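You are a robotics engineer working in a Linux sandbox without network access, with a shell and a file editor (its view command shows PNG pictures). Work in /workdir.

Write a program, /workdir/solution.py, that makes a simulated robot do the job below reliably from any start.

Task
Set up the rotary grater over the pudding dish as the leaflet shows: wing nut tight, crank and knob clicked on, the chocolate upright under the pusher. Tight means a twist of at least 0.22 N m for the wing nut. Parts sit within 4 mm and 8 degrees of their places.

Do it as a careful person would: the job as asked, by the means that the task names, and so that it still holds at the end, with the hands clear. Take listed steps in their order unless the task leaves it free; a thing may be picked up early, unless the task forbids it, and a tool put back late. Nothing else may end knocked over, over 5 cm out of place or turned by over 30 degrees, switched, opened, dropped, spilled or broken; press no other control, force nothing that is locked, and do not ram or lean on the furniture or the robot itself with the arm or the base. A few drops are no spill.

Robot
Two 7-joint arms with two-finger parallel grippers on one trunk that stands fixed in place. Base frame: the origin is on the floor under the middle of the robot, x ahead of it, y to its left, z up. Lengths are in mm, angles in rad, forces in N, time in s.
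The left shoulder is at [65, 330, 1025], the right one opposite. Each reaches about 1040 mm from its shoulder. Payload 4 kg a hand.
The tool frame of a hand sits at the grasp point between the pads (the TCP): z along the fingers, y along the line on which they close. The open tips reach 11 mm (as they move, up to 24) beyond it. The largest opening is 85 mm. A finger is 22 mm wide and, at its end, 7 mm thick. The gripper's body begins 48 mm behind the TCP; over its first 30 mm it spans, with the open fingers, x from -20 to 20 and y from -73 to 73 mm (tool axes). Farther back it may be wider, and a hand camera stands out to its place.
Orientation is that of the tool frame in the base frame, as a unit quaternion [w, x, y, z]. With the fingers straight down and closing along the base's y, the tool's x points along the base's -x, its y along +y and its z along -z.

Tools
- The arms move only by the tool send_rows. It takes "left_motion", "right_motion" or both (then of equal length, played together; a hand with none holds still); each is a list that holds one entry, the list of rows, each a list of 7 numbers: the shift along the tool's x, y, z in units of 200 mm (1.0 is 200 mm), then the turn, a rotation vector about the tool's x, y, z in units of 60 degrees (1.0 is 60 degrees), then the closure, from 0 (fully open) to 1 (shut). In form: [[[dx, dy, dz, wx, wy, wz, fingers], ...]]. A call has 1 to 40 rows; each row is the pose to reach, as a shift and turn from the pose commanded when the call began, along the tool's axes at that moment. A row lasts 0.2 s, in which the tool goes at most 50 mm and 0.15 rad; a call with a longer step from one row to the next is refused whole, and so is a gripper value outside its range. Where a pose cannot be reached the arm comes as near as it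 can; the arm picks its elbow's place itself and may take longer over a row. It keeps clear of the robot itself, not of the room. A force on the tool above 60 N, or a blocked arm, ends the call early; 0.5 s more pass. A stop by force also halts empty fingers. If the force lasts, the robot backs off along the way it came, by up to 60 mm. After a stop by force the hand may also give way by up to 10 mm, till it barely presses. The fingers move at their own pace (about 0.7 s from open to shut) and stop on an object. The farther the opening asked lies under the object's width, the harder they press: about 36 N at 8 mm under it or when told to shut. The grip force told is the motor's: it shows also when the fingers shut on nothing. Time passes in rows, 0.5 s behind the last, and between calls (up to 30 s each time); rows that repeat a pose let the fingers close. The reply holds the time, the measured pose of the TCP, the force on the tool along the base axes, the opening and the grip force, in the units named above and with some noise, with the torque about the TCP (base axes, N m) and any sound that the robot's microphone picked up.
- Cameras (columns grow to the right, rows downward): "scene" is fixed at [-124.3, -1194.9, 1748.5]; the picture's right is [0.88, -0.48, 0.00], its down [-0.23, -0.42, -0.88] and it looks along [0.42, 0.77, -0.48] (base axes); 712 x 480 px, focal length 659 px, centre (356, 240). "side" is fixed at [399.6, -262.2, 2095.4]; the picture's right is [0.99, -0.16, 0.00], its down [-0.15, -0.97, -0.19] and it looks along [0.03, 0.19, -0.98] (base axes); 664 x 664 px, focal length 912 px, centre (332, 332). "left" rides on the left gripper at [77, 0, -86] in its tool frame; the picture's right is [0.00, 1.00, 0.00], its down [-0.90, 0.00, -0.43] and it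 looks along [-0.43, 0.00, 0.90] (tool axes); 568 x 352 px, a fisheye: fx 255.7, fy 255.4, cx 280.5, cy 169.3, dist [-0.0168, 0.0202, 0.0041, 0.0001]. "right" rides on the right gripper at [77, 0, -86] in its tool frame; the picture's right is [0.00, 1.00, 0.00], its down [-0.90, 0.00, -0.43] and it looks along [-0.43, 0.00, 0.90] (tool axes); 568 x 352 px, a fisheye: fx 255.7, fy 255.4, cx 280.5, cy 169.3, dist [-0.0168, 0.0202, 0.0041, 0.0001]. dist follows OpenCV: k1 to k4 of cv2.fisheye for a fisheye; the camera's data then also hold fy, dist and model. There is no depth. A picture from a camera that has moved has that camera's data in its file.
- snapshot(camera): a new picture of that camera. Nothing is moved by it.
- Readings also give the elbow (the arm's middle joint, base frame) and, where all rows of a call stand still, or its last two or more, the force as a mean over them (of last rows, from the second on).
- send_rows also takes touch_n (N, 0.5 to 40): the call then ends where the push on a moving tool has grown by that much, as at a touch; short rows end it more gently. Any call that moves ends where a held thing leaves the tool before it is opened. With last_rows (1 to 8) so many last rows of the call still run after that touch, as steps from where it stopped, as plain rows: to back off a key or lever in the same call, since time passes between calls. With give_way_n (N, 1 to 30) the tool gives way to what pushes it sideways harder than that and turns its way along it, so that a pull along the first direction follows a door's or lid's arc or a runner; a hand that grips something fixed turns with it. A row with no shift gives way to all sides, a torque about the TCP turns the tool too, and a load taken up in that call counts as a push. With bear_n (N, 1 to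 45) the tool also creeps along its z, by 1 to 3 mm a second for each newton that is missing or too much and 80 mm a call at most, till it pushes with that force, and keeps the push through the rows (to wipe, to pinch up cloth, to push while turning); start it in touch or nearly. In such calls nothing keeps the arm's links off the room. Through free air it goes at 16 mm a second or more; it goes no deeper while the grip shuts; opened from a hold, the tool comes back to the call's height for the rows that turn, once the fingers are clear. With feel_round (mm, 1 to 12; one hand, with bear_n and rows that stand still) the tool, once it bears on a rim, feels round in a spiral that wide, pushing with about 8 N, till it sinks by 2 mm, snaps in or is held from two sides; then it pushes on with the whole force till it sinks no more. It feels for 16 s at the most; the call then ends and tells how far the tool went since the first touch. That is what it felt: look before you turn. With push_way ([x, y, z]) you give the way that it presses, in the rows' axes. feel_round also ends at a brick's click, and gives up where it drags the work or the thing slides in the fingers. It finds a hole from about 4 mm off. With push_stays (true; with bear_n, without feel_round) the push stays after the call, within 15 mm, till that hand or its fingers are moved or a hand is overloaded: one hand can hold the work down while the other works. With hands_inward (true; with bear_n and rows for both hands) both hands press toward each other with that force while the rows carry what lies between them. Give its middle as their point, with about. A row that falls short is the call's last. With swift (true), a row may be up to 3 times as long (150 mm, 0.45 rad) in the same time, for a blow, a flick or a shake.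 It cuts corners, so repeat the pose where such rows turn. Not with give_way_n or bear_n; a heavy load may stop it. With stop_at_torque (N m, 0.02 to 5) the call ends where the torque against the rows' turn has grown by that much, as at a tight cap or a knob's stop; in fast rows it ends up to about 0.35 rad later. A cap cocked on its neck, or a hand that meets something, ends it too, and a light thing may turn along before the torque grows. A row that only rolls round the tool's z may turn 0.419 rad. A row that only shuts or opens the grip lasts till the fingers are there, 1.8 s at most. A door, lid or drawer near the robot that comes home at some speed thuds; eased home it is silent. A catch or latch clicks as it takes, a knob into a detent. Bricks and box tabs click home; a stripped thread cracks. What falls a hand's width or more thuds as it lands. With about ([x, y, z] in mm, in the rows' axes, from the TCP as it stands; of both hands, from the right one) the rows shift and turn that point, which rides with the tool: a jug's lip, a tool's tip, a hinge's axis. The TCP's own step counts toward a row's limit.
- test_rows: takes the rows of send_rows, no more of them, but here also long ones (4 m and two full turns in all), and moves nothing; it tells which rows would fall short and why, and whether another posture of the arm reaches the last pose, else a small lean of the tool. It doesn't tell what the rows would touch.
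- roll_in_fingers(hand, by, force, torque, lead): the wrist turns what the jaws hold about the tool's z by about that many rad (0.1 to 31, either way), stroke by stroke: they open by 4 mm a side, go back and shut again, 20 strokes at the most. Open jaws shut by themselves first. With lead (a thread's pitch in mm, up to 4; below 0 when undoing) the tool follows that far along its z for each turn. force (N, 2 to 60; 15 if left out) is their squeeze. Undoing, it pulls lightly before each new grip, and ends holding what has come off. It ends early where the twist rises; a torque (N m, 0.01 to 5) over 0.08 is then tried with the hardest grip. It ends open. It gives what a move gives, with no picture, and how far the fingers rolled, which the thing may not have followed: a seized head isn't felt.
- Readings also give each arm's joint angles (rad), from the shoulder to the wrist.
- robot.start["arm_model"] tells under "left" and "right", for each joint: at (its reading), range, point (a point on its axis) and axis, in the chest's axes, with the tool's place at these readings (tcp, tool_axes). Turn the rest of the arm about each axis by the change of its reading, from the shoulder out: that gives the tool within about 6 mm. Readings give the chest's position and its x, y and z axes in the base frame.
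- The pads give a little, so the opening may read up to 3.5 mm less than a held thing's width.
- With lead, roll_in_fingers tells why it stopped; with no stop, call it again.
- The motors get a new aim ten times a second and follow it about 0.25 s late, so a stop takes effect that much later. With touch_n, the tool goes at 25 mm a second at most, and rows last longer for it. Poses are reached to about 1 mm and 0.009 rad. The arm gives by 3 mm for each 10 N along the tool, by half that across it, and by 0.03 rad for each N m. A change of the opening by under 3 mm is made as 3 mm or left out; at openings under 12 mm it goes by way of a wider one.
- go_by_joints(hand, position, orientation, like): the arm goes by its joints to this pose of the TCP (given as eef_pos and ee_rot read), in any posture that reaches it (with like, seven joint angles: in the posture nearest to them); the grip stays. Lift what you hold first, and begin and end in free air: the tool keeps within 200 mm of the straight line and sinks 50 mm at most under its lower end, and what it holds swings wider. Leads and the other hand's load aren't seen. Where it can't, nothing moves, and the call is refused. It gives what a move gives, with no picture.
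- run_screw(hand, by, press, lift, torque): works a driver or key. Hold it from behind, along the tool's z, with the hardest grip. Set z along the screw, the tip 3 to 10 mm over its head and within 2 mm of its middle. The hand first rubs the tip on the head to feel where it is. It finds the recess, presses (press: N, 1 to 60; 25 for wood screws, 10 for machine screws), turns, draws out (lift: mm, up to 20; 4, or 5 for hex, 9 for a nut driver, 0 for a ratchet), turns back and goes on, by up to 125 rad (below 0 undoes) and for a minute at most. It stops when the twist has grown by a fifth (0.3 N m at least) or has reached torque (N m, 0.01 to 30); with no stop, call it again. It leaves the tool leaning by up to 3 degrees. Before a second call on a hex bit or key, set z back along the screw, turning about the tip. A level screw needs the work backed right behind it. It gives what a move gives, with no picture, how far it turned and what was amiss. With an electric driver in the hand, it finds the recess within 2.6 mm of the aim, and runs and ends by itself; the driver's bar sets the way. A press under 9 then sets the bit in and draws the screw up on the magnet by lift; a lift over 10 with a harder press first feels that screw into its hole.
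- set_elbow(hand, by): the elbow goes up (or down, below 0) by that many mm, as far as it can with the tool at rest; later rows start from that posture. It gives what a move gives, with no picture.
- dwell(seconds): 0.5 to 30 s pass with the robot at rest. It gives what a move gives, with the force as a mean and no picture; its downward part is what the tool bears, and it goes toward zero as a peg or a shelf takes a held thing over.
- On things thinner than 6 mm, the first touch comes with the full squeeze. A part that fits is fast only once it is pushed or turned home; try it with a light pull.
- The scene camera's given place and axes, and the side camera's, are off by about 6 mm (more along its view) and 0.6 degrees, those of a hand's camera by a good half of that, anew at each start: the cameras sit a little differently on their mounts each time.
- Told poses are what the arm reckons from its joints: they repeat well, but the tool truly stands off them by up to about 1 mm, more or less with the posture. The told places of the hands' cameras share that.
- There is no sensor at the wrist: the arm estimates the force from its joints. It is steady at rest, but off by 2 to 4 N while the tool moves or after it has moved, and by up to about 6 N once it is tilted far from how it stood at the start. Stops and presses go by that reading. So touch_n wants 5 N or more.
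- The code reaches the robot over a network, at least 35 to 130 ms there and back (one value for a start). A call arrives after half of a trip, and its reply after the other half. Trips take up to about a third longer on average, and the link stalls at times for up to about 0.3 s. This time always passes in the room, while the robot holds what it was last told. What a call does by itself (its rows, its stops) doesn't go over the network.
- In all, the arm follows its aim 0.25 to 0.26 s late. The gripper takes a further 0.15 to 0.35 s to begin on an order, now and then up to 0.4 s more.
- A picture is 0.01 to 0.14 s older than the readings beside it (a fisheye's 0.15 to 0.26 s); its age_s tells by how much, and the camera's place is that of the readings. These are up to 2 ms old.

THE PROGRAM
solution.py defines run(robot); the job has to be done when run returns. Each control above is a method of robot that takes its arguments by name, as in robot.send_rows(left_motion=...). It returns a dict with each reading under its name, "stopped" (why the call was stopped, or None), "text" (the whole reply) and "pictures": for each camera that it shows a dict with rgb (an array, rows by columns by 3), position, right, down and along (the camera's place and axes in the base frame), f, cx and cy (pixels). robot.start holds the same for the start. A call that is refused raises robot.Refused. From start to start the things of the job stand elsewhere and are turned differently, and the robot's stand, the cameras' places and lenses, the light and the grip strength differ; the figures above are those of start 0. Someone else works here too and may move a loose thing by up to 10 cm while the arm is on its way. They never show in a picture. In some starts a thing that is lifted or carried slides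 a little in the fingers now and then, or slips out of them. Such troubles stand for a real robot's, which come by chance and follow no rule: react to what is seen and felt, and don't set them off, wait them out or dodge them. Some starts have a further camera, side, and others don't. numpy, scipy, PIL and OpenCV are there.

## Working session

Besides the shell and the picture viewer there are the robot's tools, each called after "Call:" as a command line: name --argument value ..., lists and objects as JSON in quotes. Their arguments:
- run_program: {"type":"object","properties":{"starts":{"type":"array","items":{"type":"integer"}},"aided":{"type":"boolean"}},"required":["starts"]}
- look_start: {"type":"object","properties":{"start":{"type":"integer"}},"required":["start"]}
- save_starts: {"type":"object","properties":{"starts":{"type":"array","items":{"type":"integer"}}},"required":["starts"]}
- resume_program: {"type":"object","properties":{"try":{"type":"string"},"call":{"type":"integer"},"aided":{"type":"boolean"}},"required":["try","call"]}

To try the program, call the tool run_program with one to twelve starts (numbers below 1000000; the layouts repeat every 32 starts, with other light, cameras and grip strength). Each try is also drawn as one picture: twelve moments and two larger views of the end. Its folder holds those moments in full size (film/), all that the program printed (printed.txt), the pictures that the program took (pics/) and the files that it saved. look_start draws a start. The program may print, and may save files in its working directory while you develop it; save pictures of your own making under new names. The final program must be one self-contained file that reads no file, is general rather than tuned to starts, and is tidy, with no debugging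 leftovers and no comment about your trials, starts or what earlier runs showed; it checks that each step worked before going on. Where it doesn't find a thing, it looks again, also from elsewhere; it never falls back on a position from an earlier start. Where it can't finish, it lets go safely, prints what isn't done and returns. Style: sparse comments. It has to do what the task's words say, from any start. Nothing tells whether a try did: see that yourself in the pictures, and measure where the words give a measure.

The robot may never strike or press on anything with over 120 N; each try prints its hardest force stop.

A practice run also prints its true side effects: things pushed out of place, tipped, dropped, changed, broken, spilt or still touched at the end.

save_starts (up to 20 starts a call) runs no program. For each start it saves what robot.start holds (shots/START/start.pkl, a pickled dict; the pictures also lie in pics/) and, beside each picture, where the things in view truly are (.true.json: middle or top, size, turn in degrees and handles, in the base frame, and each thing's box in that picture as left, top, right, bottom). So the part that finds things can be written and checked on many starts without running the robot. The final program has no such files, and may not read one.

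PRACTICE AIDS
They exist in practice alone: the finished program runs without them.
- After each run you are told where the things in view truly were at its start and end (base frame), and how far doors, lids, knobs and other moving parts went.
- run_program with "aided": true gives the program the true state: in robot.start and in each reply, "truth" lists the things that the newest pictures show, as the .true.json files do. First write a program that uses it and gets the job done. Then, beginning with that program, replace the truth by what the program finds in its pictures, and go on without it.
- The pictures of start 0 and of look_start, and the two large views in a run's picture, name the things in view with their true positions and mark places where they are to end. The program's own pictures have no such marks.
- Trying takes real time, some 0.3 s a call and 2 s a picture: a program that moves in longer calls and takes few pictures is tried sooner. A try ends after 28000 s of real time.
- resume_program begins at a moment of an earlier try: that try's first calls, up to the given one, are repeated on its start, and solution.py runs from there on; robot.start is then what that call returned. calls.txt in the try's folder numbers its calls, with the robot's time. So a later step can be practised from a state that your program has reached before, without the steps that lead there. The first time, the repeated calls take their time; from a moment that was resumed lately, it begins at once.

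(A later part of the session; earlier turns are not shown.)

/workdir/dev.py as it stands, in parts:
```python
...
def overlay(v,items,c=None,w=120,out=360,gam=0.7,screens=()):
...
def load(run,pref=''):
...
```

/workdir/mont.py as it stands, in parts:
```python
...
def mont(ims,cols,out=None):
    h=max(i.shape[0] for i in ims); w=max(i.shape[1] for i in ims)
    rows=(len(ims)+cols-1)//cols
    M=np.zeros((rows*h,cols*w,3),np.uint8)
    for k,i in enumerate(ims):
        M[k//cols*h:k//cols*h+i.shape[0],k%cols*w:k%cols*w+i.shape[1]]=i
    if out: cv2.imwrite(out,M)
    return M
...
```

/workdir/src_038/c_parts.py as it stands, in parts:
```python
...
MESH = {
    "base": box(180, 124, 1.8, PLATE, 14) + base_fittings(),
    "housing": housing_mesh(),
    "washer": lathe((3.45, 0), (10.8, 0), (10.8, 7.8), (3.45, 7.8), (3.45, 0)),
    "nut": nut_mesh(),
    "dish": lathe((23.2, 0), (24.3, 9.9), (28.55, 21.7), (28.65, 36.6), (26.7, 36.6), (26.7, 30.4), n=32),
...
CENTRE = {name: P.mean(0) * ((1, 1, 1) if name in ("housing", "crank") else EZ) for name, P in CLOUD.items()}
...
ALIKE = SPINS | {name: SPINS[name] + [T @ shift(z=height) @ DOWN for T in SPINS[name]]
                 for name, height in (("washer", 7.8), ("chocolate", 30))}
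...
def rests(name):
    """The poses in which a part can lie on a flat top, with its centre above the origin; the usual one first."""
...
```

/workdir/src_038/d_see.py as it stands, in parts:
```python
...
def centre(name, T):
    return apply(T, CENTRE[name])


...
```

```bash
cd /workdir && cat src/i_cell.py dev.py dev_tail.py exp_fall.py
```

```text
# ---------------------------------------------------------------- getting about

PARKED = {side: pose((150, 300 * s, 1150)) @ turn(EZ, 90 * s) @ DOWN for side, s in (("left", 1), ("right", -1))}


def aimed(spot, yaw, down, distance):
    """Tool pose whose camera looks at the spot along this heading, so many degrees below the level."""
    R = (turn(EZ, yaw + 180) @ DOWN @ turn(EY, 115.5 - down))[:3, :3]
    return pose(spot - R @ (vec(77, 0, -86) + distance * vec(-0.43, 0, 0.9)), R)


class Cell:
    """The robot, the furniture, and where the parts were last seen."""

    def __init__(self, robot):
        self.robot, self.reply = robot, robot.start
        self.right, self.left = self.arms = [Arm(self, side) for side in ("right", "left")]
        self.at, self.loose = {}, set(SEATS)
        self.corner = self.room = None
        self.snapped, self.busy, self.setbacks = False, None, Counter()

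    def call(self, name, **given):
        self.reply = getattr(self.robot, name)(**given)
        self.snapped |= "snap" in self.reply["text"].partition("heard")[2]
        for arm in self.arms:
            if arm.holds:
                self.at[arm.holds] = arm.T @ arm.held
        return self.reply

    @property
    def walls(self):
        return {name: planes for name, planes in self.room.items() if name != "counter"}

    def other(self, arm):
        return self.left if arm is self.right else self.right

    def over_counter(self, P, margin=0):
        P = P[..., :2] - self.corner
        return ((P > vec(-48, 0) + margin) & (P < vec(302, 525) - margin)).all(-1)

    def on_counter(self, x, y, z=0):
        return vec(*(self.corner + (x, y)), COUNTER + z)

    def obstacles(self):
        if not self.at:
            return np.array([self.on_counter(x, y, 130) for x in range(-40, 300, 15) for y in range(0, 525, 15)])
        return cloud({name: T for name, T in self.at.items() if name not in (self.right.holds, self.left.holds)})

    def space(self, arm, points=None, hand=None, alone=False):
        other = self.other(arm)
        balls = line_of_balls(other.chain.shoulder - 280 * EZ, other.chain.shoulder, 70, 6)
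        if not alone:
            C, r = arm_balls(other.chain, other.q, hand_balls(other.opening))
            balls = np.r_[np.c_[C[0], r], balls]
        if hand is None:
            hand = hand_balls(arm.opening, apply(arm.held, CLOUD[arm.holds]) if arm.holds else None)
        return Space(arm.chain, hand, self.room, balls, self.obstacles() if points is None else points)

    def travel(self, arm, T, posture=None):
        """Round all obstacles to the tool pose T."""
        space = self.space(arm)
        if posture is None:
            Q, cost = space.postures(T, 14)
            if not len(Q):
                raise Trouble(f"the {arm.side} arm can't reach its goal")
            posture = Q[(cost + 2 * np.linalg.norm(Q - arm.q, axis=1)).argmin()]
        space.room = self.room | {"counter": self.room["counter"] - vec(0, 0, 0, 40) * self.room["counter"][:, 2:3]}
        path = space.route(arm.q, posture)
        if path is None:
            raise NoWay(f"the {arm.side} arm finds no free way")
        stops = [q for a, b in zip(path, path[1:]) for q in np.linspace(a, b, int(np.abs(b - a)[:6].max() / 0.8) + 2)[1:]]
        for q in stops[:-1]:
            arm.hop(q)
        arm.hop(posture, T)

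    def parked(self, arm):
        return gap(arm.T, PARKED[arm.side])[0] < 10

    def park(self, arm):
        other = self.other(arm)
        try:
            if not self.parked(arm):
                self.travel(arm, PARKED[arm.side])
        except NoWay:
            if self.parked(other) or other.holds:
                raise
            for each in (other, arm):
                self.travel(each, PARKED[each.side])

    def withdraw(self, arm):
        """Out from among the things, by the straight ways that leave hand and arm most room."""
        points, space = self.obstacles(), self.space(arm)
        for _ in range(4):
            T = arm.T
            if space.hand_room(T) > 14 and T[2, 3] > COUNTER + 65 and space.link_room(T, arm.q) > 8:
                return

            def room(way):
                poses = [moved(T, d * way) for d in (4, 10, 20, 35)]
                close = sum(min(hand_clearance(A, round(arm.opening), points), 9) for A in poses)
                links = space.link_room(poses[-1], arm.q)
                return 2 * close + space.hand_room(poses[-1]) / 2 + 5 * way[2] + min(links, 25) / 2 + 6 * min(links - 10, 0)

            back, ahead = -T[:3, 2], unit(T[:3, 2] * vec(1, 1, 0))
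            ways = [unit(way) for way in (back, EZ, back + EZ, back + T[:3, 0], back - T[:3, 0], EZ + ahead / 2, EZ - EY / 2)]
            arm.move(moved(T, 35 * max(ways, key=room)), step=10, touch_n=15)

    def viewpoint(self, arm, spot, yaw, down, distance):
        """(cost, tool pose, posture) from which the arm sees the spot about as asked, with nothing in between."""
        space, options = self.space(arm), [(np.inf, None, None)]
        for turned, steeper, farther in product(range(-180, 180, 30), (0, -20, 20), (0, 50)):
            T = aimed(spot, yaw + turned, down + steeper, distance + farther)
            sight = spot + np.arange(45, 140, 10)[:, None] * unit((T @ EYE)[:3, 3] - spot)
            cost = abs(turned) / 8 + abs(steeper) / 4 + farther / 10
            cost += 30 * (distance < 200 and space.things.query(sight)[0].min() < 15)
            if cost < min(o[0] for o in options) and space.hand_room(T) > 15:
                Q, effort = space.postures(T)
                effort = cost + effort + np.linalg.norm(Q - arm.q, axis=1)
                options += [(c, T, q) for c, q in zip(effort, Q)]
        return min(options, key=lambda o: o[0])

    def look_at(self, arm, spot, yaw, down, distance):
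        """A list with the picture, or an empty one if there is no place to take it from."""
        _, T, posture = self.viewpoint(arm, spot, yaw, down, distance)
        if T is None:
            return []
        self.travel(arm, T, posture)
        return [arm.look()]

    def survey(self, arm, stops):
        self.park(self.other(arm))
        arm.open_to(85)
        return [view for x, y, yaw in stops for view in self.look_at(arm, self.on_counter(x, y), yaw, 85, 290)]

    def look_closely(self, spot, yaw=0, down=70):
        """As look_at, from near, with the arm that gets there more easily."""
        arm = min(self.arms, key=lambda a: self.viewpoint(a, spot, yaw, down, 170)[0] + 10 * self.parked(a))
        self.park(self.other(arm))
        arm.open_to(85)
        return self.look_at(arm, spot, yaw, down, 170)
import glob,pickle,json,sys
for f in sorted(glob.glob('/workdir/src/[a-z]_*.py')): exec(compile(open(f).read(),f,'exec'))
from mont import mont
np.set_printoptions(precision=2,suppress=True,linewidth=160)
def step6(d): return pose(d[:3],rot(np.asarray(d[3:])/57.3))
def overlay(v,items,c=None,w=120,out=360,gam=0.7,screens=()):
    if c is None: c=v.project(apply(items[0][1],(items[0][0].tris.reshape(-1,3).min(0)+items[0][0].tris.reshape(-1,3).max(0))/2))
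    sc=out/w
    M=np.array([[sc,0,out/2-sc*c[0]],[0,sc,out/2-sc*c[1]]])
    im=cv2.warpAffine(np.ascontiguousarray(v.pic['rgb'][...,::-1]),M,(out,out),flags=cv2.INTER_CUBIC)
    im=(255*(im/255.)**gam).astype(np.uint8)
    for m,T in items:
        idx,s,n,o=v.edge_points(m,T,screens,step=max(1,5/sc))
        P=m.edges[idx,0]+s*(m.edges[idx,1]-m.edges[idx,0])
        for q,oo in zip(v.project(apply(T,P))*sc+M[:,2],o):
            cv2.circle(im,(int(q[0]*16),int(q[1]*16)),10,(0,255,0) if oo else (255,255,0),-1,cv2.LINE_AA,4)
    return im
def shapefit(views,build,p0,fixed=(),iters=(6,4,3,2,2,1.5,1.5),mount=None,prior=3.,quiet=False,screens=()):
    """build(p)->(mesh,T); p dict; keys m0..m5 = mount of all views"""
    p=dict(p0); keys=[k for k in p if k not in fixed]
    def setm(p):
        if 'm0' in p:
            for v in views: v.mount=step6([p[f'm{i}'] for i in range(6)])
    for reach in iters:
        setm(p); m,T=build(p); obs=[]
        for v in views:
            idx,s,n,o=v.edge_points(m,T,screens)
            if len(idx)==0: continue
            P=m.edges[idx,0]+s*(m.edges[idx,1]-m.edges[idx,0]); uv=v.project(apply(T,P))
            d,st=v.find_edges(uv,n,reach); obs.append((v,idx,s,n,uv+d[:,None]*n,st/(st+5)))
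        def res(p):
            setm(p); m,T=build(p)
            return np.concatenate([((v.project(apply(T,m.edges[idx,0]+s*(m.edges[idx,1]-m.edges[idx,0])))-q)*n).sum(1) for v,idx,s,n,q,w in obs])
        w0=np.concatenate([o[-1] for o in obs]); r=res(p)
        J=np.stack([(res({**p,k:p[k]+0.01})-r)/0.01 for k in keys],1); dx=np.zeros(len(keys))
        off=np.array([p[k]-p0[k] for k in keys])
        for _ in range(6):
            e=r+J@dx; w=w0/(1+(e/(0.25*reach))**2)**2
            H=J.T@(J*w[:,None])+np.eye(len(keys))*10/prior**2
            dx=-np.linalg.solve(H,J.T@(w*r)+off*10/prior**2)
        for k,d in zip(keys,dx): p[k]+=d
    setm(p)
    if not quiet: print('n',len(r),'med',np.median(abs(e)).round(2),{k:round(float(v),2) for k,v in p.items()})
    return p
def load(run,pref=''):
    run=str(run); d=glob.glob(f'/workdir/runs/{int(run.split(":")[0]):03d}_start{run.split(":")[1] if ":" in run else "*"}')[0]
    if glob.glob(d+'/shots.pkl'): S=pickle.load(open(d+'/shots.pkl','rb'))
    else:
        S=[]
        with open(d+'/log.pkl','rb') as f:
            while f.peek(1): S.append(pickle.load(f))
    def mk(s):
        c=s['cam']
        return View(s['pic'],s.get('mount'),apply(s[c],hand_screen(s['op'][c=='right'])) if c in('left','right') else None)
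    return [(s,mk(s)) for s in S if s['tag'].startswith(pref)]
def start(s): return pickle.load(open(f'/workdir/shots/{s}/start.pkl','rb'))
def truth(s):
    T={}
    for f in glob.glob(f'/workdir/shots/{s}/pics/*.true.json'):
        for t in json.load(open(f))['things']: T[t['name']]=t
    return T
def stand(s):
    T=truth(s)
    for n,c in (('small burner cap',(569,-452)),('fridge door',(311,531)),('oven mode dial',(335,-429)),('front left knob',(443,-524))):
        if n in T: return np.array(T[n]['centre'][:2])-c
    return {2:vec(50,50),25:vec(50,100)}[s]
def rectify(v,x0,x1,y0,y1,z=900,res=1.):
    X,Y=np.meshgrid(np.arange(x1,x0,-res),np.arange(y1,y0,-res),indexing='ij')
    P=np.stack([X,Y,0*X+z],-1); uv=v.project(P); ok=v.shows(uv,1)&(apply(inv(v.T),P)[...,2]>0)
    return (v.sample(v.rgb,uv)*ok[...,None])[...,::-1].astype(np.uint8).copy()
def wire(v,lines,sc=1.5):
    im=cv2.resize(np.ascontiguousarray(v.pic['rgb'][...,::-1]),None,fx=sc,fy=sc,interpolation=cv2.INTER_CUBIC); im=(255*(im/255.)**0.75).astype(np.uint8)
    for a,b in lines:
        P=np.linspace(a,b,40); ok=apply(inv(v.T),P)[:,2]>10
        if ok.sum()>1: cv2.polylines(im,[((v.project(P[ok])+0.5)*sc).astype(np.int32)],False,(0,255,0),1)
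    return im
def boxlines(lo,hi):
    import itertools
    C=[np.array(c,float) for c in itertools.product(*zip(lo,hi))]
    return [(a,b) for i,a in enumerate(C) for b in C[i+1:] if (a!=b).sum()==1]


# ---- dev logging
import pickle, time, traceback, functools, sys
np.set_printoptions(precision=1, suppress=True, linewidth=220)
_LOG = open('trace.txt', 'w'); _N = [0]; _T0 = time.time(); _JOB = []; _TAG = ['']; _DEPTH = [0]
NAMES={'grater base':'base','grater housing':'housing','thick washer':'washer','pudding dish':'dish','grater drum':'drum','grater hopper':'hopper','chocolate chunk':'chocolate','grater pusher':'pusher','wing nut':'nut','grater crank':'crank','crank knob':'knob','drum rest':'rest'}
CAP = 4200; _TROUBLES = [0]
class _Cap(BaseException): pass
def log(*a):
    print(f'[{_N[0]} {time.time()-_T0:.0f}s]', ' ' * _DEPTH[0], *a, file=_LOG, flush=True)
def _state(job):
    return dict(at=dict(job.at), loose=set(job.loose), missing=set(job.missing), corner=job.corner, tight=getattr(job,'tight',False), screwed=getattr(job,'screwed',0), moves=Counter(job.detours),
                arms={a.side: (a.mount, a.closure, a.holds, a.held, a.width) for a in job.arms}, n=_N[0])
class _Robot:
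    def __init__(s, robot): s.r = robot; s.start = robot.start; s.Refused = robot.Refused
    def __getattr__(s, name):
        def f(**kw):
            if time.time() - _T0 > CAP or _TROUBLES[0] > 6: raise _Cap()
            try: r = getattr(s.r, name)(**kw)
            except s.Refused as e:
                log('REFUSED', name, str(e)[:300]); raise
            _N[0] += 1
            if name in ('send_rows', 'go_by_joints') and _JOB:
                with open('q.pkl', 'ab') as o: pickle.dump((_N[0], _TAG[0], name, kw, {a.side: (a.q, a.T, np.array(r[a.side + '_joint angles']), read_pose(r, a.side), np.array(r[a.side + '_elbow'])) for a in _JOB[0].arms}), o)
            if name == 'snapshot':
                j = _JOB[0]; cam = kw['camera']
                rec = dict(tag=f'{_TAG[0]}@{_N[0]}', cam=cam, pic=r['pictures'][cam], truth=r.get('truth'), left=j.left.T, right=j.right.T, op=(j.left.opening, j.right.opening), mount=getattr(getattr(j, cam, None), 'mount', None), state=_state(j))
                with open('log.pkl', 'ab') as o: pickle.dump(rec, o)
                s.truth = {NAMES[t['name']]: t for t in r.get('truth') or [] if t['name'] in NAMES}
            else:
                ex = [l for l in r['text'].split('\n') if l.strip() and not l.startswith(('left_','right_','chest','clock','truth','left joints','right joints','stops so far','hardest press'))]
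                side = kw.get('hand') or ('left' if 'left_motion' in kw else 'right' if 'right_motion' in kw else None)
                opts = {k: v for k, v in kw.items() if k in ('touch_n', 'feel_round', 'stop_at_torque')}
                for sd in ([side] if side and not ('left_motion' in kw and 'right_motion' in kw) else ['left','right'] if side else []):
                    log('  .', name[:4], sd[0], np.array(r[sd + '_eef_pos']), 'F', np.array(r[sd + '_contact_force']), 'Mz', r[sd + '_moment'][2], *(['sw', round(heading((inv(_JOB[0].at['base']) @ read_pose(r, sd))[:3, 2]) - 90), round(_JOB[0].screwed), 'nut', [(t['yaw'], t['centre'][2]) for t in r.get('truth') or [] if t['name'] == 'wing nut']] if _TAG[0].startswith('tighten') else []), 'op', r[sd + '_opening'], opts or '', ' | '.join(ex)[:260], *(['q', r[sd + '_joint angles']] if 'out of reach' in r['text'] or 'leant' in r['text'] else []))
                if not side and ex: log('  .', name, ' | '.join(ex)[:260])
            return r
        return f
def _mid(name):
    P = MESH[name].tris.reshape(-1, 3); return (P.min(0) + P.max(0)) / 2
def _err(job, name):
    t = getattr(job.robot, 'truth', {}).get(name)
    return '' if t is None or name not in job.at else f"err {apply(job.at[name], _mid(name)) - t['centre']} tilt {t.get('tilt')} yaw {t.get('yaw')}"
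def _show(x):
    if isinstance(x, Plan):
        E = x.goal.pose @ inv(x.held)
        return f'<{x.name} {x.arm.side} c{x.cost:.0f} w{x.width:.0f} lean {lean(x.pick):.0f}/{lean(E):.0f} cam {E[2,0]:.1f} n{len(x.poses)} to {x.goal.pose[:3,3]}>'
    if isinstance(x, Arm): return x.side
    if isinstance(x, Match): return f'M({x.share:.2f},{x.length})'
    if isinstance(x, (str, bool, float, np.floating)): return f'{x:.2f}' if isinstance(x, (float, np.floating)) else str(x)
    if isinstance(x, tuple): return ' '.join(map(_show, x))
    return ''
def _wrap(cls, name, tag=False, quiet=False):
    f = getattr(cls, name)
    @functools.wraps(f)
    def g(self, *a, **k):
        if tag: _TAG[0] = name + '_' + next((x.name if isinstance(x, Plan) else x for x in a if isinstance(x, (Plan, str))), '')
        if not quiet: log(name, *map(_show, a))
        _TROUBLES[0] += name == 'recover' and _TAG[0] != 'finish'
        if name == 'finish': _TAG[0] = 'finish'
        if name in ('set_down', 'find_missing', 'turn_base'): _EV.append(name + (':' + a[0].name if a else ''))
        if name == 'step':
            with open('steps.pkl', 'ab') as o: pickle.dump(_state(self), o)
        _DEPTH[0] += 1; before = dict(self.at); _BEST[0] = Match(None, 0, 0)
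        try: r = f(self, *a, **k)
        except Exception as e:
            _DEPTH[0] -= 1
            if not hasattr(e, 'told'): log('!!', name, repr(e)[:200]); e.told = 1
            raise
        _DEPTH[0] -= 1
        if name == 'locate_crank': log(name, _show(r), 'swing', round(np.degrees(np.arcsin(self.at['crank'][2, 1])), 1), _err(self, 'crank'))
        elif name == 'locate_chocolate':
            t = self.robot.truth; log(name, _show(r), 'true', (vec(*t['chocolate']['centre']) - t['hopper']['centre']) @ self.at['housing'][:3, :3] if 'chocolate' in t and 'hopper' in t else ''); _EV.append(f'choc{np.round(r,1)}')
            if FORCE and self.landings == 0: return 9, 0, 0
        elif name == 'watch':
            if self.missing: log('watch missing', self.missing)
        elif name == 'shut_in':
            if r: log('shut_in', a[0])
        elif name.startswith('locate') or name == 'sits':
            n = a[1] if name == 'locate' else 'base' if name == 'locate_assembly' else a[1].holds if name == 'locate_in_hand' else 'nut' if name == 'locate_wings' else a[0]
            T = _BEST[0].pose if name == 'sits' and _BEST[0].pose is not None and n != 'chocolate' else self.at[n]
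            log(name, n, _show(_BEST[0]), _show(r), 'moved', centre(n, T) - centre(n, before[n]), f'{apart(n, T, before[n])[1]:.1f}deg', _err(self, n))
        elif name == 'recognise':
            for n in self.at:
                if n not in before or before[n] is not self.at[n]: log('   found', n, centre(n, self.at[n]), self.at[n][2, :3], _err(self, n))
            log('   missing', self.missing)
        elif _show(r) and name != 'step': log(name, '->', _show(r))
        return r
    setattr(cls, name, g)
_EV = []; _LAST = [None]; _BEST = [Match(None, 0, 0)]
_fit0 = fit
def fit(*a, **k):
    _LAST[0] = _fit0(*a, **k); _BEST[0] = max(_BEST[0], _LAST[0], key=share); return _LAST[0]
for _n in ('step', 'next_move', 'lay_anew', 'insert', 'click_on', 'let_go', 'recover', 'back_drum', 'recognise', 'nut_postures', 'make_way', 'clear_round', 'finish'):
    if hasattr(Job, _n): _wrap(Job, _n)
for _n in ('take', 'set_down', 'seat', 'tighten', 'aim', 'find_missing', 'get_bearings', 'turn_base', 'inspect', 'confirm'):
    if hasattr(Job, _n): _wrap(Job, _n, True, _n == 'confirm')
for _n in ('locate', 'locate_assembly', 'locate_in_hand', 'sits', 'locate_crank', 'locate_wings', 'locate_chocolate', 'watch', 'shut_in'): _wrap(Job, _n, quiet=True)
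_rel0 = Wrench.release
def _rel(self):
    r = _rel0(self); log('   strain', round(r, 2), 'idle', round(self.idle, 2)); return r
Wrench.release = _rel
_tighten0 = Job.tighten
def _tighten(self):
    _tighten0(self); _EV.append(f'turns{self.screwed/360:.2f}')
    if STOP == 'tighten': raise _Cap()
Job.tighten = _tighten
STOP = None
_init0 = Job.__init__
def _init(self, robot):
    _init0(self, robot); _JOB.append(self)
Job.__init__ = _init
_run0 = run
RESUME = FORCE = UNTIGHT = None
def run(robot):
    if RESUME:
        import glob
        d = glob.glob(f'/workdir/runs/{RESUME[0]}')[0]; S = []
        with open(d + '/steps.pkl', 'rb') as f:
            while f.peek(1): S.append(pickle.load(f))
        st = [s for s in S if s['n'] == RESUME[1]][-1]; _N[0] = st['n']
        robot.start.setdefault('arm_model', pickle.load(open('/workdir/shots/0/start.pkl', 'rb'))['arm_model'])
        def bearings(job):
            job.at, job.loose, job.missing, job.corner, job.tight, job.detours = (st[k] for k in ('at', 'loose', 'missing', 'corner', 'tight', 'moves'))
            job.tight = job.tight and not UNTIGHT; job.oriented = True; job.room = kitchen(job.corner); job.screwed = st.get('screwed', 0)
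            for a in job.arms: a.mount, a.closure, a.holds, a.held, a.width = st['arms'][a.side]
        Job.get_bearings = bearings
    try: _run0(_Robot(robot))
    except _Cap: log('CAP'); print('CAP')
    except Exception:
        log(traceback.format_exc()); print(traceback.format_exc()[-300:])
    try:
        j = _JOB[0]; print('summary', ' '.join(_EV))
    except Exception: pass
    log('END', _JOB[0].reply['clock'], 'loose', _JOB[0].loose); print('calls', _N[0], 'real', round(time.time() - _T0), 'loose', _JOB[0].loose)

# dev only: let some parts fall over once, to try the recovery
CAP = 6000
_take0, _fallen, _rng = Job.take, set(), []
_P = dict(housing=0.2, washer=0.15, nut=0.7, dish=0.1, drum=0.25, crank=0.7, knob=0.1, hopper=0.35, chocolate=0.3, pusher=0.4)
def _take(self, plan):
    _take0(self, plan)
    arm, name = plan.arm, plan.name
    if not _rng: _rng.append(np.random.default_rng(int(self.robot.start['pictures']['scene']['rgb'].sum())))
    if name in _fallen: return
    _fallen.add(name)
    if _rng[0].random() > _P[name]: return
    c = pose(centre(name, self.at[name])); space = self.space(arm)
    for _ in range(30):
        a = _rng[0].random() * 2 * np.pi
        T = shift(z=22) @ c @ turn(vec(np.cos(a), np.sin(a), 0), 28 if name in ('housing', 'drum') else 55) @ inv(c) @ arm.T
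        if all(space.hand_room(between(moved(arm.T, 22 * EZ), T, s)) > 6 for s in (0.5, 1)) and space.link_room(T, arm.q) > 15 and lean(T) < 65:
            arm.slide(22 * EZ); arm.move(T); break
    w = arm.opening; log('DROP', name); _EV.append('DROP:' + name); _TROUBLES[0] = 0
    arm.holds = None; arm.open_to(min(85, w + 15)); arm.open_to(max(w - 8, 0)); arm.closure = 1.0; arm.holds = name
    raise Trouble(f'the {name} was let fall')
Job.take = _take
```

```bash
cd /workdir && cat src/h_plan.py src/g_arm.py
```

```text
# ---------------------------------------------------------------- ways to take a part and bring it to its place

def across(heading, height):
    return shift(z=height) @ turn(EZ, heading + 90) @ DOWN


def endwise(height):
    return shift(z=height) @ turn(EX, 90)


# the tool's pose in the part, the width there, how far the pads may reach beyond, cost
PINCHES = {
    "housing": [(across(90, 122), 35.2, 9, 0), (across(0, 124), 40.4, 5, 10), (across(90, 89.5), 56.4, 15, 20),
                (across(90, 42), 32.2, 15, 20), (across(0, 42), 32.4, 15, 20)],
    "washer": [(across(0, 5.5), 21.6, 4.2, 0)],
    "nut": [(across(90, 6), 16, 4.7, 0), (across(0, 13), 34, 9, 12)],
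    "dish": [(across(0, 29), 57.3, 10, 0)],
    "drum": [(across(0, 90), 52.4, 11, 0)],
    "crank": [(across(90, 11), 24.8, 9.5, 0), (endwise(9.9), 19.8, 8, 10)] + [(across(a, 13.5), 24.8, 5, 5) for a in (0, 30, 60, 120, 150)],
    "knob": [(across(0, 26), 24.5, 8, 0), (endwise(17.5), 34.7, 15, 15)],
    "hopper": [(across(90, 29), 42.1, 12, 0), (across(0, 29), 47.1, 12, 0)],
    "chocolate": [(across(0, 25), 22.4, 5, 0)],
    "pusher": [(across(90, 29), 26.2, 6, 0), (across(0, 29), 31.1, 6, 0)],
}
PLAY = 12

# in the leaflet's order: what a part sits on, its pose there, how far before that it starts its way in,
# and how far short of it the part may stop when it has gone in
Seat = namedtuple("Seat", "parent pose lead slack")
SEATS = {
    "housing": Seat("base", POST, 48, 5),
    "washer": Seat("base", STUD @ shift(z=6.6), 30, 8),
    "nut": Seat("base", STUD @ shift(z=20.6), 18, 2.5),
    "dish": Seat("base", RECESS @ shift(z=-9.5), 27, 4),
    "drum": Seat("housing", AXLE @ shift(z=49.5) @ DOWN, 88, 4),
    "crank": Seat("housing", AXLE @ shift(z=34.5), 28, 7),
    "knob": Seat("crank", shift(PIN, 0, 7.5), 35, 7),
    "hopper": Seat("housing", shift(z=119), 24, 4),
    "chocolate": Seat("housing", shift(z=140), 30, 5),
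    "pusher": Seat("housing", shift(z=142.5), 29, 5),
}
CLICKED = ("crank", "knob")

Goal = namedtuple("Goal", "pose out cost")
Plan = namedtuple("Plan", "cost arm name width held pick goal poses postures")


def pinches(name, T):
    """The pinches for a part at T; a wing nut that has fallen over is taken by its wing tips, just above the top."""
    if name != "nut" or T[2, 2] > 0.9 or abs(T[2, 0]) > 0.4:
        return PINCHES[name]
    x, y, z = apply(T, (0, 0, 12))
    return PINCHES[name] + [(inv(T) @ shift(x, y) @ across(heading(T[:3, 0]), z), 34, z - apply(T, CLOUD[name])[:, 2].min() - 1.3, 12)]


def earlier(name):
    return list(SEATS)[:list(SEATS).index(name)]


def later(name):
    return list(SEATS)[list(SEATS).index(name) + 1:]


def seat_of(name, at, loose):
    parent = SEATS[name].parent
    return (seat_of(parent, at, loose) if parent in loose else at[parent]) @ SEATS[name].pose


def seat_goals(name, at, loose):
    T = seat_of(name, at, loose)
    cost = -30 if name == "chocolate" else 0  # the fingers always come close to the hopper's rim
    ways = [(S, cost) for S in SPINS[name]]
    if name == "nut":  # it bottoms after whole turns, and has to do so where the fingers can bear on its wings' faces
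        ways = [(S @ turn(EZ, a), 8 * (a in (-60, 45))) for S in SPINS[name] for a in range(-60, 46, 15)]
    return [Goal(T @ S, T[:3, 2] * SEATS[name].lead, cost) for S, cost in ways]


def pinch(frame, tilt, width, room):
    """The tool's pose in a part's frame; a tilt above 0 brings the hand's camera over the part."""
    down = vec(-np.sin(np.radians(tilt)), 0, np.cos(np.radians(tilt)))
    tip = tip_reach(width)
    middle, corner = vec(0, 0, tip - 9), vec(-11 * np.clip(tilt / 20, -1, 1), 0, tip)
    reach = 11 * abs(down[0]) + 9 * max(down[2], 0)
    spot = middle
    if abs(tilt) < 80 and reach > room:
        spot = middle + (corner - middle) * min(1, (reach - room) / ((corner - middle) @ down))
    return frame @ turn(EY, tilt) @ pose(-spot)


def lean(T):
    return angle(T[:3, 2], -EZ)


def awkward(T, free):
    """Cost of a tool pose with so much room round the hand: leaning, with the camera low, or in a tight spot."""
    return 0.06 * lean(T) + 8 * max(0, -T[2, 0]) + 60 / max(free - 3, 0.5) - 5


def upward(T):
    return [moved(T, h * EZ) for h in (0, 20, 40, 60)]


def way_in(T, out):
    return [T, T @ shift(z=-30), moved(T, out / 2)] + upward(moved(T, out))[:3]


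class Planner:
    """Plans for one part among the things `at` their poses; `holder` is the arm that has it already."""

    def __init__(self, cell, name, at, holder=None, mounted=()):
        self.cell, self.name, self.start, self.holder = cell, name, at[name], holder
        self.others = cloud({k: T for k, T in at.items() if k != name})
        self.loose = cKDTree(cloud({k: T for k, T in at.items() if k != name and k in cell.loose and k not in mounted}))
        self.bare = {arm: cell.space(arm, self.others, hand_balls(50), alone=True) for arm in cell.arms}
        self.known = {}

    def room_for(self, poses, opening):
        if not any(arm.chain.within_reach(poses[0]) for arm in self.cell.arms):
            return 0
        corners = np.array([apply(T, hand_corners(opening)[2:]) for T in poses])
        free = min(room_gap(self.cell.walls, corners).min() - 4, corners[..., 2].min() - COUNTER + 1)
        for T in poses:
            if free > 4:
                free = min(free, hand_clearance(T, opening, self.others))
        return free

    def picks(self, G, width):
        """(cost, tool pose, the part in the tool's frame) for the pinch G on each like side of the part."""
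        own = apply(self.start, CLOUD[self.name])
        for S in ALIKE[self.name]:
            T = self.start @ S @ G
            if T[2, 2] > -0.3 or abs(T[2, 1]) > 0.72:
                continue
            tips = np.r_[hand_corners(width)[:2], hand_corners(width + PLAY)[:2]]
            back = max(0, COUNTER + 1.2 - apply(T, tips)[..., 2].min()) / -T[2, 2]
            T = T @ shift(z=-back)
            free = self.room_for(upward(T), width + PLAY) if back < 7 else 0
            if free > 4 and min(hand_clearance(A, width + PLAY, own) for A in upward(T)[:2]) > 3:
                yield awkward(T, free) + back + 10 * T[2, 1] ** 2, T, inv(G @ shift(z=-round(back, 1)))

    def places(self, held, width, goals):
        for goal in goals:
            T = goal.pose @ inv(held)
            free = self.room_for(way_in(T, goal.out), width + PLAY - 3) if T[2, 2] < -0.03 else 0
            if free > 4:
                yield awkward(T, free) + goal.cost, goal

    def open_to_part(self, goal):
        swept = [apply(moved(goal.pose, s * goal.out), CLOUD[self.name]) for s in (0, 0.5, 1)]
        return self.loose.query(np.concatenate(swept), distance_upper_bound=7)[0].min() > 6

    def grips(self):
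        """(cost, width, tool pose, the part in the tool's frame) for all ways to take the part."""
        if self.holder:
            return [(0, round(self.holder.opening), self.holder.T, self.holder.held)]
        return [(cost + c, width, T, held)
                for frame, width, room, cost in pinches(self.name, self.start)
                for flip in ((0, 180) if len(SPINS[self.name]) == 1 else (0,))
                for tilt in range(-170, 171, 10)
                for c, T, held in self.picks(pinch(frame @ turn(EZ, flip), tilt, width, room), width)]

    def options(self, goals):
        goals, places, found = [goal for goal in goals if self.open_to_part(goal)], {}, []
        for cost, width, T, held in self.grips() if goals else ():
            key = (held.round(1) + 0).tobytes()
            if key not in places:
                places[key] = list(self.places(held, width, goals))
            for c, goal in places[key]:
                turned = 3 - np.trace((T @ held)[:3, :3].T @ goal.pose[:3, :3])
                found.append((cost + c + turned, width, T, held, goal))
        return sorted(found, key=lambda option: option[0])

    def carry(self, space, pick, held, goal, long_way):
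        """Tool poses that lift the part, take it low across the counter and bring it before its place."""
        first, last = moved(pick @ held, 40 * EZ), moved(goal.pose, goal.out)
        spin, way = rotvec(last @ inv(first)), last[:3, 3] - first[:3, 3]
        if long_way:
            spin = spin - 2 * np.pi * unit(spin)
        lifts, found = np.arange(0, 221, 20), []
        spare = max(0, 8 - (room_gap(space.room, apply(first @ inv(held), space.hand[:, :3])) - space.hand[:, 3]).min())
        for bend in (0, 70, -70, 140, -140):
            n = int(max(np.hypot(np.linalg.norm(way), 2.3 * bend) / 70, np.linalg.norm(spin) / 0.45)) + 1
            s = np.linspace(0, 1, 3 * n + 1)[:, None]
            track = first[:3, 3] + s * way + 4 * s * (1 - s) * bend * unit(np.cross(EZ, way))
            if bend and not self.cell.over_counter(track[1:-1], 20).all():
                continue
            line = np.array([pose(p, rot(t * spin) @ first[:3, :3]) @ inv(held) for p, t in zip(track, s)])
            grid = np.array([shift(z=h) for h in lifts]) @ line[:, None]
            free = (space.hand_room(grid, spare) > 7) & space.chain.within_reach(grid)
            stretches = [free[max(k - 3, 0):k + 4].all(0) for k in range(0, len(line), 3)]
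            if all(stretch.any() for stretch in stretches):
                poses = [column[stretch.argmax()] for column, stretch in zip(grid[::3], stretches)]
                found.append((np.mean([(T @ held)[2, 3] for T in poses]) + 0.15 * abs(bend), poses + [line[-1]]))
                if found[-1][0] < track[:, 2].mean() + 35:
                    break
        return min(found, key=lambda f: f[0])[1] if found else None

    def stage(self, arm, T):
        key = arm.side, T.round(1).tobytes()
            self.known[key] = self.bare[arm].postures(T, 14)

    def best(self, goals, also=None, effort=120):
        """The easiest plan that brings the part to one of the goals, or None."""
        best, tries = None, 0
        for cost, width, pick, held, goal in self.options(goals):
            if tries > effort or best and (cost > best.cost or tries > 10):
                break
            for arm in [self.holder] if self.holder else self.cell.arms:
                ends = [(arm.q[None], np.zeros(1)) if self.holder else self.stage(arm, pick)]
                if len(ends[0][0]):
                    ends.append(self.stage(arm, goal.pose @ inv(held)))
                if not len(ends[-1][0]) or best and cost + sum(c.min() for _, c in ends) > best.cost:
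                    continue
                tries += 1
                space = self.cell.space(arm, self.others, hand_balls(width, apply(held, CLOUD[self.name])), alone=True)
                for long_way in (False, True) if gap(pick @ held, goal.pose)[1] > 100 else (False,):
                    poses = self.carry(space, pick, held, goal, long_way)
                    if poses is None:
                        continue
                    stages = [space.postures(T, 14) for T in poses[:-1]] + [self.stage(arm, poses[-1])]
                    postures, strain = space.thread([ends[0], *stages, ends[1]], arm.q)
                    plan = Plan(cost + strain + 12 * self.cell.setbacks[self.name, arm], arm, self.name, width, held, pick, goal, poses, postures)
                    if plan.cost < (best.cost if best else np.inf) and (also is None or also(plan)):
                        best = plan
        return best


def in_the_way(plan, at):
    """The things, nearest first, that the plan's hand or part comes close to."""
    poses = upward(plan.pick) + way_in(plan.goal.pose @ inv(plan.held), plan.goal.out)
    swept = cKDTree(np.concatenate([apply(T @ plan.held, CLOUD[plan.name]) for T in poses[4:]]))
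    free = {}
    for name, T in at.items():
        P = apply(T, CLOUD[name])
        free[name] = min(swept.query(P)[0].min() - 2, *(hand_clearance(A, plan.width + PLAY, P) for A in poses))
    return sorted((name for name in free if free[name] < 8), key=free.get)


def disc(middle, radius):
    return np.concatenate([np.c_[middle[:2] + circle(r), np.full(24, COUNTER)] for r in np.linspace(10, radius, 5)])


def swept(plan):
    """Points of the hand and the part where they pass low over the counter."""
    poses = upward(plan.pick) + way_in(plan.goal.pose @ inv(plan.held), plan.goal.out)
    P = np.concatenate([apply(T, np.r_[hand_corners(plan.width + PLAY).reshape(-1, 3), apply(plan.held, CLOUD[plan.name])]) for T in poses])
    return P[P[:, 2] < COUNTER + 75]


def wrench(base, swing, tilt):
    """The tool's pose on the wing nut, swung round the stud from the side away from the post."""
    return base @ STUD @ shift(z=16.5) @ turn(EZ, swing - 90) @ DOWN @ turn(EY, tilt) @ shift(7.5, 0, -2 - tip_reach(16))


def backing(drum):
    """(cost, tool pose) in which two fingers, 36 mm apart, rest against the end of the drum's collar."""
    along = heading(-drum[:3, 2])
    for roll, tilt, flip in product((0, 20, -20, 40, -40), (0, 20, 40), (0, 180)):
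        R = turn(EZ, along + 180) @ turn(EX, roll) @ DOWN @ turn(EY, tilt) @ turn(EZ, flip)
        T = pose(apply(drum, (0, 0, 96))) @ R @ shift(z=(3 if tilt else 12) - tip_reach(36))
        depth = apply(inv(drum) @ T, hand_corners(36)[:2])[..., 2].min() - 96
        yield abs(roll) / 8 + tilt / 8, moved(T, -depth * drum[:3, 2])


# ---------------------------------------------------------------- the arms

class Trouble(Exception):
    """A step went wrong and can be tried again."""


class NoWay(Trouble):
    """An arm finds no free way to its goal."""


class Lost(Exception):
    """The job can't be finished."""


def between(A, B, s):
    return pose(A[:3, 3] + s * (B[:3, 3] - A[:3, 3]), A[:3, :3] @ rot(s * rotvec(inv(A) @ B)))


class Arm:
    def __init__(self, cell, side):
        self.cell, self.side = cell, side
        self.chain = Chain(cell.reply["arm_model"][side], vec(*cell.reply["chest position"]))
        self.mount = np.eye(4)
        self.closure = float(np.clip(1 - self.opening / 85, 0, 1))
        self.holds = self.held = self.width = None

    def read(self, key):
        return np.array(self.cell.reply[f"{self.side}_{key}"], float)

    T = property(lambda self: read_pose(self.cell.reply, self.side))
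    q = property(lambda self: self.read("joint angles"))
    force = property(lambda self: self.read("contact_force"))
    moment = property(lambda self: self.read("moment"))
    opening = property(lambda self: float(self.read("opening")))

    def rows(self, poses):
        steps = [inv(self.T) @ T for T in poses]
        return [[[*(D[:3, 3] / 200).tolist(), *(rotvec(D) / np.radians(60)).tolist(), self.closure] for D in steps]]

    def follow(self, poses, **options):
        """Through these poses, a row each; more rows where a step is too long for one."""
        path = []
        for A, B in zip([self.T, *poses], poses):
            far, turned = gap(A, B)
            n = int(max(far / 45, turned / 8.2)) + 1
            path += [between(A, B, k / n) for k in range(1, n + 1)]
        reply = self.cell.call("send_rows", **{self.side + "_motion": self.rows(path[:40])}, **options)
        return reply if len(path) <= 40 or self.mishap(reply) else self.follow(path[40:], **options)

    def move(self, T, step=25, rest=1, **options):
        """Straight to T, `step` mm a row."""
        far, turned = gap(self.T, T)
        n = int(max(far / step, turned / 7)) + 1
        return self.follow([between(self.T, T, k / n) for k in range(1, n + 1)] + [T] * rest, **options)

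    def slide(self, d, **options):
        return self.move(moved(self.T, d), **options)

    def go(self, T, **options):
        self.check(self.move(T, **options))

    def open_to(self, opening, T=None):
        self.closure = float(np.clip(1 - opening / 85, 0, 1))
        return self.follow([self.T if T is None else T] * 3)

    def hop(self, q, T=None, splits=2):
        """Through free air to the posture q."""
        T = self.chain.forward(q)[2][0] if T is None else T
        try:
            reply = self.cell.call("go_by_joints", hand=self.side, position=T[:3, 3].tolist(), orientation=quaternion(T), like=q.tolist())
        except self.cell.robot.Refused:
            if splits:
                self.hop(self.q + 0.45 * (q - self.q), None, splits - 1)
                return self.hop(q, T, splits - 1)
            reply = self.move(T)
        self.check(reply)

    def mishap(self, reply):
        if self.holds and self.opening < self.width - 5:
            return f"the {self.holds} has slipped out of the fingers"
        if "out of reach" in reply["text"] or "leant on" in reply["text"]:
            return f"the {self.side} arm is hindered"
        return reply["stopped"]

    def check(self, reply):
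        if self.mishap(reply):
            raise Trouble(self.mishap(reply))

    def view(self, reply):
        return View(reply["pictures"][self.side], self.mount, apply(self.T, hand_screen(self.opening)))

    def look(self):
        self.cell.call("dwell", seconds=0.5)
        return self.view(self.cell.robot.snapshot(camera=self.side))
```

```bash
cd /workdir && ls runs | tail -30; for s in 5 12 17 22 29; do echo == $s; grep -n -E "DROP|found|missing|locate |!!" runs/040_start$s/trace.txt | awk '/DROP/{p=1} p' | cut -c1-190 | head -24; done
```

```text
038_start42
038_start44
038_start45
038_start46
038_start47
038_start48
038_start49
038_start50
038_start51
038_start53
039_start54
039_start55
039_start56
039_start57
039_start58
039_start59
039_start62
039_start63
039_start64
039_start65
039_start66
039_start67
040_start12
040_start17
040_start19
040_start2
040_start22
040_start29
040_start5
040_start9
== 5
390:[322 809s]    DROP crank
393:[324 811s]   !! seat Trouble('the crank was let fall')
398:[326 813s]   find_missing
409:[341 836s]       found crank [ 654.2 -112.5  909.2] [ 0. -0.  1.] err [0.5 0.8 0. ] tilt 0 yaw 155.0
410:[341 836s]       missing set()
412:[341 836s]       missing set()
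414:[341 836s]       missing set()
426:[349 848s]     locate crank M(0.81,97.0) True moved [-0.9 -1.4  0. ] 0.5deg err [-0.4 -0.6  0. ] tilt 0 yaw 155.0
491:[396 941s]     locate knob M(0.93,70.0) True moved [ 0.5  0.6 -0. ] 0.5deg err [ 0.7 -0.1 -0.6] tilt 86 yaw -94.0
557:[447 1019s]     locate hopper M(0.94,133.0) True moved [-0.8 -1.1  0. ] 0.1deg err [-0.6 -0.1  0.2] tilt 0 yaw -158.0
590:[473 1050s]     locate chocolate M(0.85,49.0) True moved [-0.9 -0.5  0. ] 1.8deg err [-0.7  1.1  0.1] tilt 0 yaw 112.0
595:[477 1055s]    DROP chocolate
598:[479 1057s]   !! seat Trouble('the chocolate was let fall')
603:[481 1058s]   find_missing
611:[493 1073s]       found chocolate [679.7  37.7 915. ] [-0. -0.  1.] err [0.7 1.7 4. ] tilt 90 yaw 113.0
612:[493 1073s]       missing set()
615:[497 1077s]    locate chocolate M(0.73,65.0) True moved [-4.9 -3.6 -0. ] 0.1deg err [-4.2 -1.9  4. ] tilt 90 yaw 113.0
617:[497 1077s]       missing set()
619:[497 1077s]       missing set()
628:[502 1081s]     locate chocolate M(0.74,50.0) True moved [ 3.9  2.1 -0. ] 0.2deg err [-0.3  0.2  4. ] tilt 90 yaw 113.0
705:[569 1275s]     find_missing
721:[589 1296s]         missing {'chocolate'}
723:[589 1299s]         missing {'chocolate'}
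725:[589 1302s]         missing {'chocolate'}
== 12
66:[56 167s]    DROP nut
69:[58 171s]   !! set_down Trouble('the nut was let fall')
74:[60 173s]   find_missing
88:[78 210s]       missing {'nut'}
90:[78 212s]       missing {'nut'}
92:[78 214s]       missing {'nut'}
101:[91 249s]       found nut [624.7  59.7 907.3] [ 0. -0.  1.] err [ 1.7 -0.3  0.3] tilt 180 yaw -147.0
102:[91 249s]       missing set()
107:[97 259s]    locate nut M(0.55,66.0) True moved [1.2 0.2 0. ] 5.7deg err [ 3.  -0.2  0.3] tilt 180 yaw -147.0
109:[97 259s]       missing set()
111:[97 259s]       missing set()
129:[111 289s]     locate housing M(0.80,300.0) True moved [-1.1  0.  -0.1] 0.3deg err [-1.   1.2  0. ] tilt 0 yaw 73.0
172:[147 362s]     locate washer M(0.88,45.0) True moved [-0.2 -1.2  0. ] 0.7deg err [-0.3  0.1 -0.1] tilt 0 yaw 68.0
209:[177 425s]     locate nut M(0.61,60.0) True moved [-2.3 -1.5  0. ] 5.5deg err [ 0.7 -1.7  0.4] tilt 180 yaw -147.0
701:[611 1421s]   !! tighten Trouble("the wing nut isn't tight yet")
1268:[1122 2368s]   !! tighten Trouble("the wing nut isn't tight yet")
1458:[1290 2671s]   !! tighten Trouble("the wing nut isn't tight yet")
2026:[1802 3594s]   !! tighten Trouble("the wing nut isn't tight yet")
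2593:[2313 4488s]   !! tighten Trouble("the wing nut isn't tight yet")
3153:[2817 5422s]   !! tighten Trouble("the wing nut isn't tight yet")
== 17
130:[109 270s]    DROP nut
133:[111 274s]   !! seat Trouble('the nut was let fall')
138:[113 277s]   find_missing
146:[125 297s]       missing {'nut'}
148:[125 299s]       missing {'nut'}
150:[125 300s]       missing {'nut'}
159:[138 326s]       missing {'nut'}
161:[138 329s]       missing {'nut'}
163:[138 331s]       missing {'nut'}
177:[162 382s]       missing {'nut'}
179:[162 387s]       missing {'nut'}
181:[162 393s]       missing {'nut'}
197:[188 443s]       found nut [ 602.2 -159.2  907.3] [ 0. -0.  1.] err [-5.8  4.8  1.3] tilt 90 yaw 126.0
198:[188 443s]       missing set()
203:[194 454s]    locate nut M(0.36,65.0) False moved [0. 0. 0.] 0.0deg err [-5.8  4.8  1.3] tilt 90 yaw 126.0
205:[194 459s]       missing {'nut'}
207:[194 464s]       missing {'nut'}
208:[194 464s]  !! step Lost("can't find the nut")
== 22
61:[54 165s]    DROP housing
64:[56 168s]   !! seat Trouble('the housing was let fall')
69:[58 172s]   find_missing
77:[70 194s]       missing {'housing'}
79:[70 198s]       found housing [404.3 132.3 929.7] [-1. -0.  0.] err [0.7 2.7 1.6] tilt 76 yaw -122.0
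80:[70 198s]       missing set()
84:[75 212s]    locate housing M(0.37,300.0) False moved [0. 0. 0.] 0.0deg err [0.7 2.7 1.6] tilt 76 yaw -122.0
86:[75 216s]       missing {'housing'}
100:[93 251s]       missing {'housing'}
102:[93 256s]       missing {'housing'}
104:[93 264s]       missing {'housing'}
118:[117 320s]       missing {'housing'}
120:[117 328s]       missing {'housing'}
122:[117 339s]       missing {'housing'}
137:[142 393s]       missing {'housing'}
139:[142 400s]       missing {'housing'}
141:[142 410s]       missing {'housing'}
142:[142 410s]  !! step Lost("can't find the housing")
== 29
62:[55 155s]    DROP housing
65:[57 159s]   !! seat Trouble('the housing was let fall')
70:[59 161s]   find_missing
79:[72 187s]       missing {'housing'}
81:[72 192s]       found housing [452.   55.9 929.7] [-1.  0.  0.] err [-2.1  0.9  1.6] tilt 76 yaw -21.0
82:[72 192s]       missing set()
89:[80 208s]    locate housing M(0.43,325.0) False moved [0. 0. 0.] 0.0deg err [-2.1  0.9  1.6] tilt 76 yaw -21.0
91:[80 212s]       found housing [456.5  63.5 931.5] [ 1. -0. -0.] err [21.3 38.3  1.6] tilt 76 yaw -21.0
92:[80 212s]       missing set()
98:[87 222s]    locate housing M(0.47,310.0) False moved [0. 0. 0.] 0.0deg err [21.3 38.3  1.6] tilt 76 yaw -21.0
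116:[109 262s]       missing {'housing'}
118:[109 270s]       missing {'housing'}
120:[109 275s]       missing {'housing'}
137:[136 331s]       missing {'housing'}
139:[136 341s]       missing {'housing'}
141:[136 350s]       missing {'housing'}
154:[159 403s]       missing {'housing'}
156:[159 413s]       missing {'housing'}
158:[159 422s]       missing {'housing'}
159:[159 422s]  !! step Lost("can't find the housing")
```

```bash
cd /workdir && cat > v/r1.py <<'E'
from dev import *
for n in ALIKE:
    print(n, [(np.round(-r[2,:3],2).tolist(), round(centre(n,r)[2],1)) for r in rests(n)], CENTRE[n])
ims=[]
for run,name,tags in (('40:22','housing',['find_missing_@75']),('40:29','housing',['find_missing_@80','find_missing_@87']),('40:12','nut',['find_missing_@97','take_nut']),('40:17','nut',['find_missing_@194']),('40:5','chocolate',['find_missing_@497','take_chocolate@502'])):
    L=load(run)
    for s,v in L:
        if any(s['tag'].startswith(t) for t in tags):
            T=s['state']['at'][name]
            print(run,s['tag'],[t for t in s['truth'] if name in t['name']])
            ims.append(overlay(v,[(MESH[name],T)],w=260 if name=='housing' else 100))
cv2.imwrite('v/o.png',mont(ims,4))
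E
cat mont.py; ./py v/r1.py
```

```text
import sys,cv2,numpy as np
def mont(ims,cols,out=None):
    h=max(i.shape[0] for i in ims); w=max(i.shape[1] for i in ims)
    rows=(len(ims)+cols-1)//cols
    M=np.zeros((rows*h,cols*w,3),np.uint8)
    for k,i in enumerate(ims):
        M[k//cols*h:k//cols*h+i.shape[0],k%cols*w:k%cols*w+i.shape[1]]=i
    if out: cv2.imwrite(out,M)
    return M
if __name__=='__main__':
    out=sys.argv[1]; cols=int(sys.argv[2]); sc=float(sys.argv[3])
    mont([cv2.resize(cv2.imread(f),None,fx=sc,fy=sc,interpolation=cv2.INTER_CUBIC if sc>1 else cv2.INTER_AREA) for f in sys.argv[4:]],cols,out)
housing [([-0.0, -0.0, -1.0], np.float64(70.4)), ([-0.0, -0.91, 0.4], np.float64(36.2)), ([0.0, -0.0, 1.0], np.float64(59.3)), ([-0.0, 0.99, -0.14], np.float64(29.7)), ([-1.0, -0.0, -0.0], np.float64(31.5)), ([1.0, -0.0, -0.0], np.float64(29.7))] [ 3.36 -4.2  70.37]
washer [([-0.0, -0.0, -1.0], np.float64(3.9)), ([0.99, 0.13, -0.0], np.float64(10.7))] [0.  0.  3.9]
nut [([-0.0, -0.0, -1.0], np.float64(7.3)), ([0.61, -0.51, -0.61], np.float64(10.8)), ([-0.0, 0.76, 0.65], np.float64(8.7)), ([-0.61, -0.41, -0.68], np.float64(10.7)), ([-0.2, -0.98, -0.0], np.float64(7.8)), ([0.2, -0.98, -0.0], np.float64(7.8)), ([0.0, -0.0, 1.0], np.float64(11.4))] [0.   0.   7.31]
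dish [([-0.0, -0.0, -1.0], np.float64(19.6)), ([0.86, -0.46, -0.24], np.float64(27.1)), ([0.0, -0.0, 1.0], np.float64(17.0))] [ 0.    0.   19.57]
drum [([1.0, -0.0, -0.0], np.float64(29.0)), ([-0.1, -0.99, -0.07], np.float64(24.8)), ([0.0, -0.0, 1.0], np.float64(35.5)), ([-0.0, -0.0, -1.0], np.float64(60.5))] [ 0.    0.   60.51]
crank [([-0.0, -0.0, -1.0], np.float64(9.2)), ([0.99, -0.0, 0.16], np.float64(38.3)), ([-0.11, -0.43, 0.9], np.float64(16.8)), ([-0.17, 0.02, 0.99], np.float64(15.9)), ([-0.11, 0.43, 0.9], np.float64(16.8)), ([0.08, -1.0, -0.0], np.float64(10.7)), ([0.08, 1.0, -0.0], np.float64(10.5))] [20.86  0.1   9.16]
knob [([-0.0, -0.0, -1.0], np.float64(17.4)), ([-0.99, -0.13, -0.06], np.float64(11.4)), ([-0.0, -0.0, 1.0], np.float64(17.3))] [ 0.   0.  17.4]
hopper [([-0.0, -0.0, -1.0], np.float64(20.5)), ([-1.0, -0.0, -0.0], np.float64(23.6)), ([-0.0, 1.0, -0.0], np.float64(21.0)), ([0.0, -0.0, 1.0], np.float64(19.8))] [-0.    0.   20.51]
chocolate [([-0.0, -0.0, -1.0], np.float64(15.0)), ([-0.0, 1.0, -0.0], np.float64(11.2))] [ 0.  0. 15.]
pusher [([-0.0, -0.0, -1.0], np.float64(27.2)), ([1.0, -0.0, -0.0], np.float64(15.6)), ([-0.0, 1.0, -0.0], np.float64(13.1)), ([0.0, -0.0, 1.0], np.float64(28.8))] [ 0.    0.   27.25]
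40:22 find_missing_@75 [{'name': 'grater housing', 'centre': [395.0, 146.0, 929.0], 'size': [61.0, 100.0, 130.0], 'yaw': -122.0, 'tilt': 76, 'foot_top_z': [881.0, 977.0]}]
40:29 find_missing_@80 [{'name': 'grater housing', 'centre': [440.0, 43.0, 929.0], 'size': [61.0, 100.0, 130.0], 'yaw': -21.0, 'tilt': 76, 'foot_top_z': [881.0, 977.0]}]
40:29 find_missing_@87 [{'name': 'grater housing', 'centre': [440.0, 43.0, 929.0], 'size': [61.0, 100.0, 130.0], 'yaw': -21.0, 'tilt': 76, 'foot_top_z': [881.0, 977.0]}]
40:12 take_nut@50 [{'name': 'wing nut', 'centre': [605.0, 75.0, 909.0], 'size': [34.0, 16.0, 19.0], 'yaw': 91.0, 'tilt': 0, 'foot_top_z': [900.0, 919.0]}]
40:12 find_missing_@97 [{'name': 'wing nut', 'centre': [623.0, 60.0, 909.0], 'size': [34.0, 16.0, 19.0], 'yaw': -147.0, 'tilt': 180, 'foot_top_z': [900.0, 919.0]}]
40:12 take_nut@177 [{'name': 'wing nut', 'centre': [623.0, 60.0, 909.0], 'size': [34.0, 16.0, 19.0], 'yaw': -147.0, 'tilt': 180, 'foot_top_z': [900.0, 919.0]}]
40:17 find_missing_@194 [{'name': 'wing nut', 'centre': [608.0, -164.0, 908.0], 'size': [34.0, 16.0, 19.0], 'yaw': 126.0, 'tilt': 90, 'foot_top_z': [894.0, 921.0]}]
40:5 find_missing_@497 [{'name': 'chocolate chunk', 'centre': [679.0, 36.0, 911.0], 'size': [23.0, 23.0, 30.0], 'yaw': 113.0, 'tilt': 90, 'foot_top_z': [900.0, 923.0]}]
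40:5 take_chocolate@502 [{'name': 'chocolate chunk', 'centre': [679.0, 36.0, 911.0], 'size': [23.0, 23.0, 30.0], 'yaw': 113.0, 'tilt': 90, 'foot_top_z': [900.0, 923.0]}]
```

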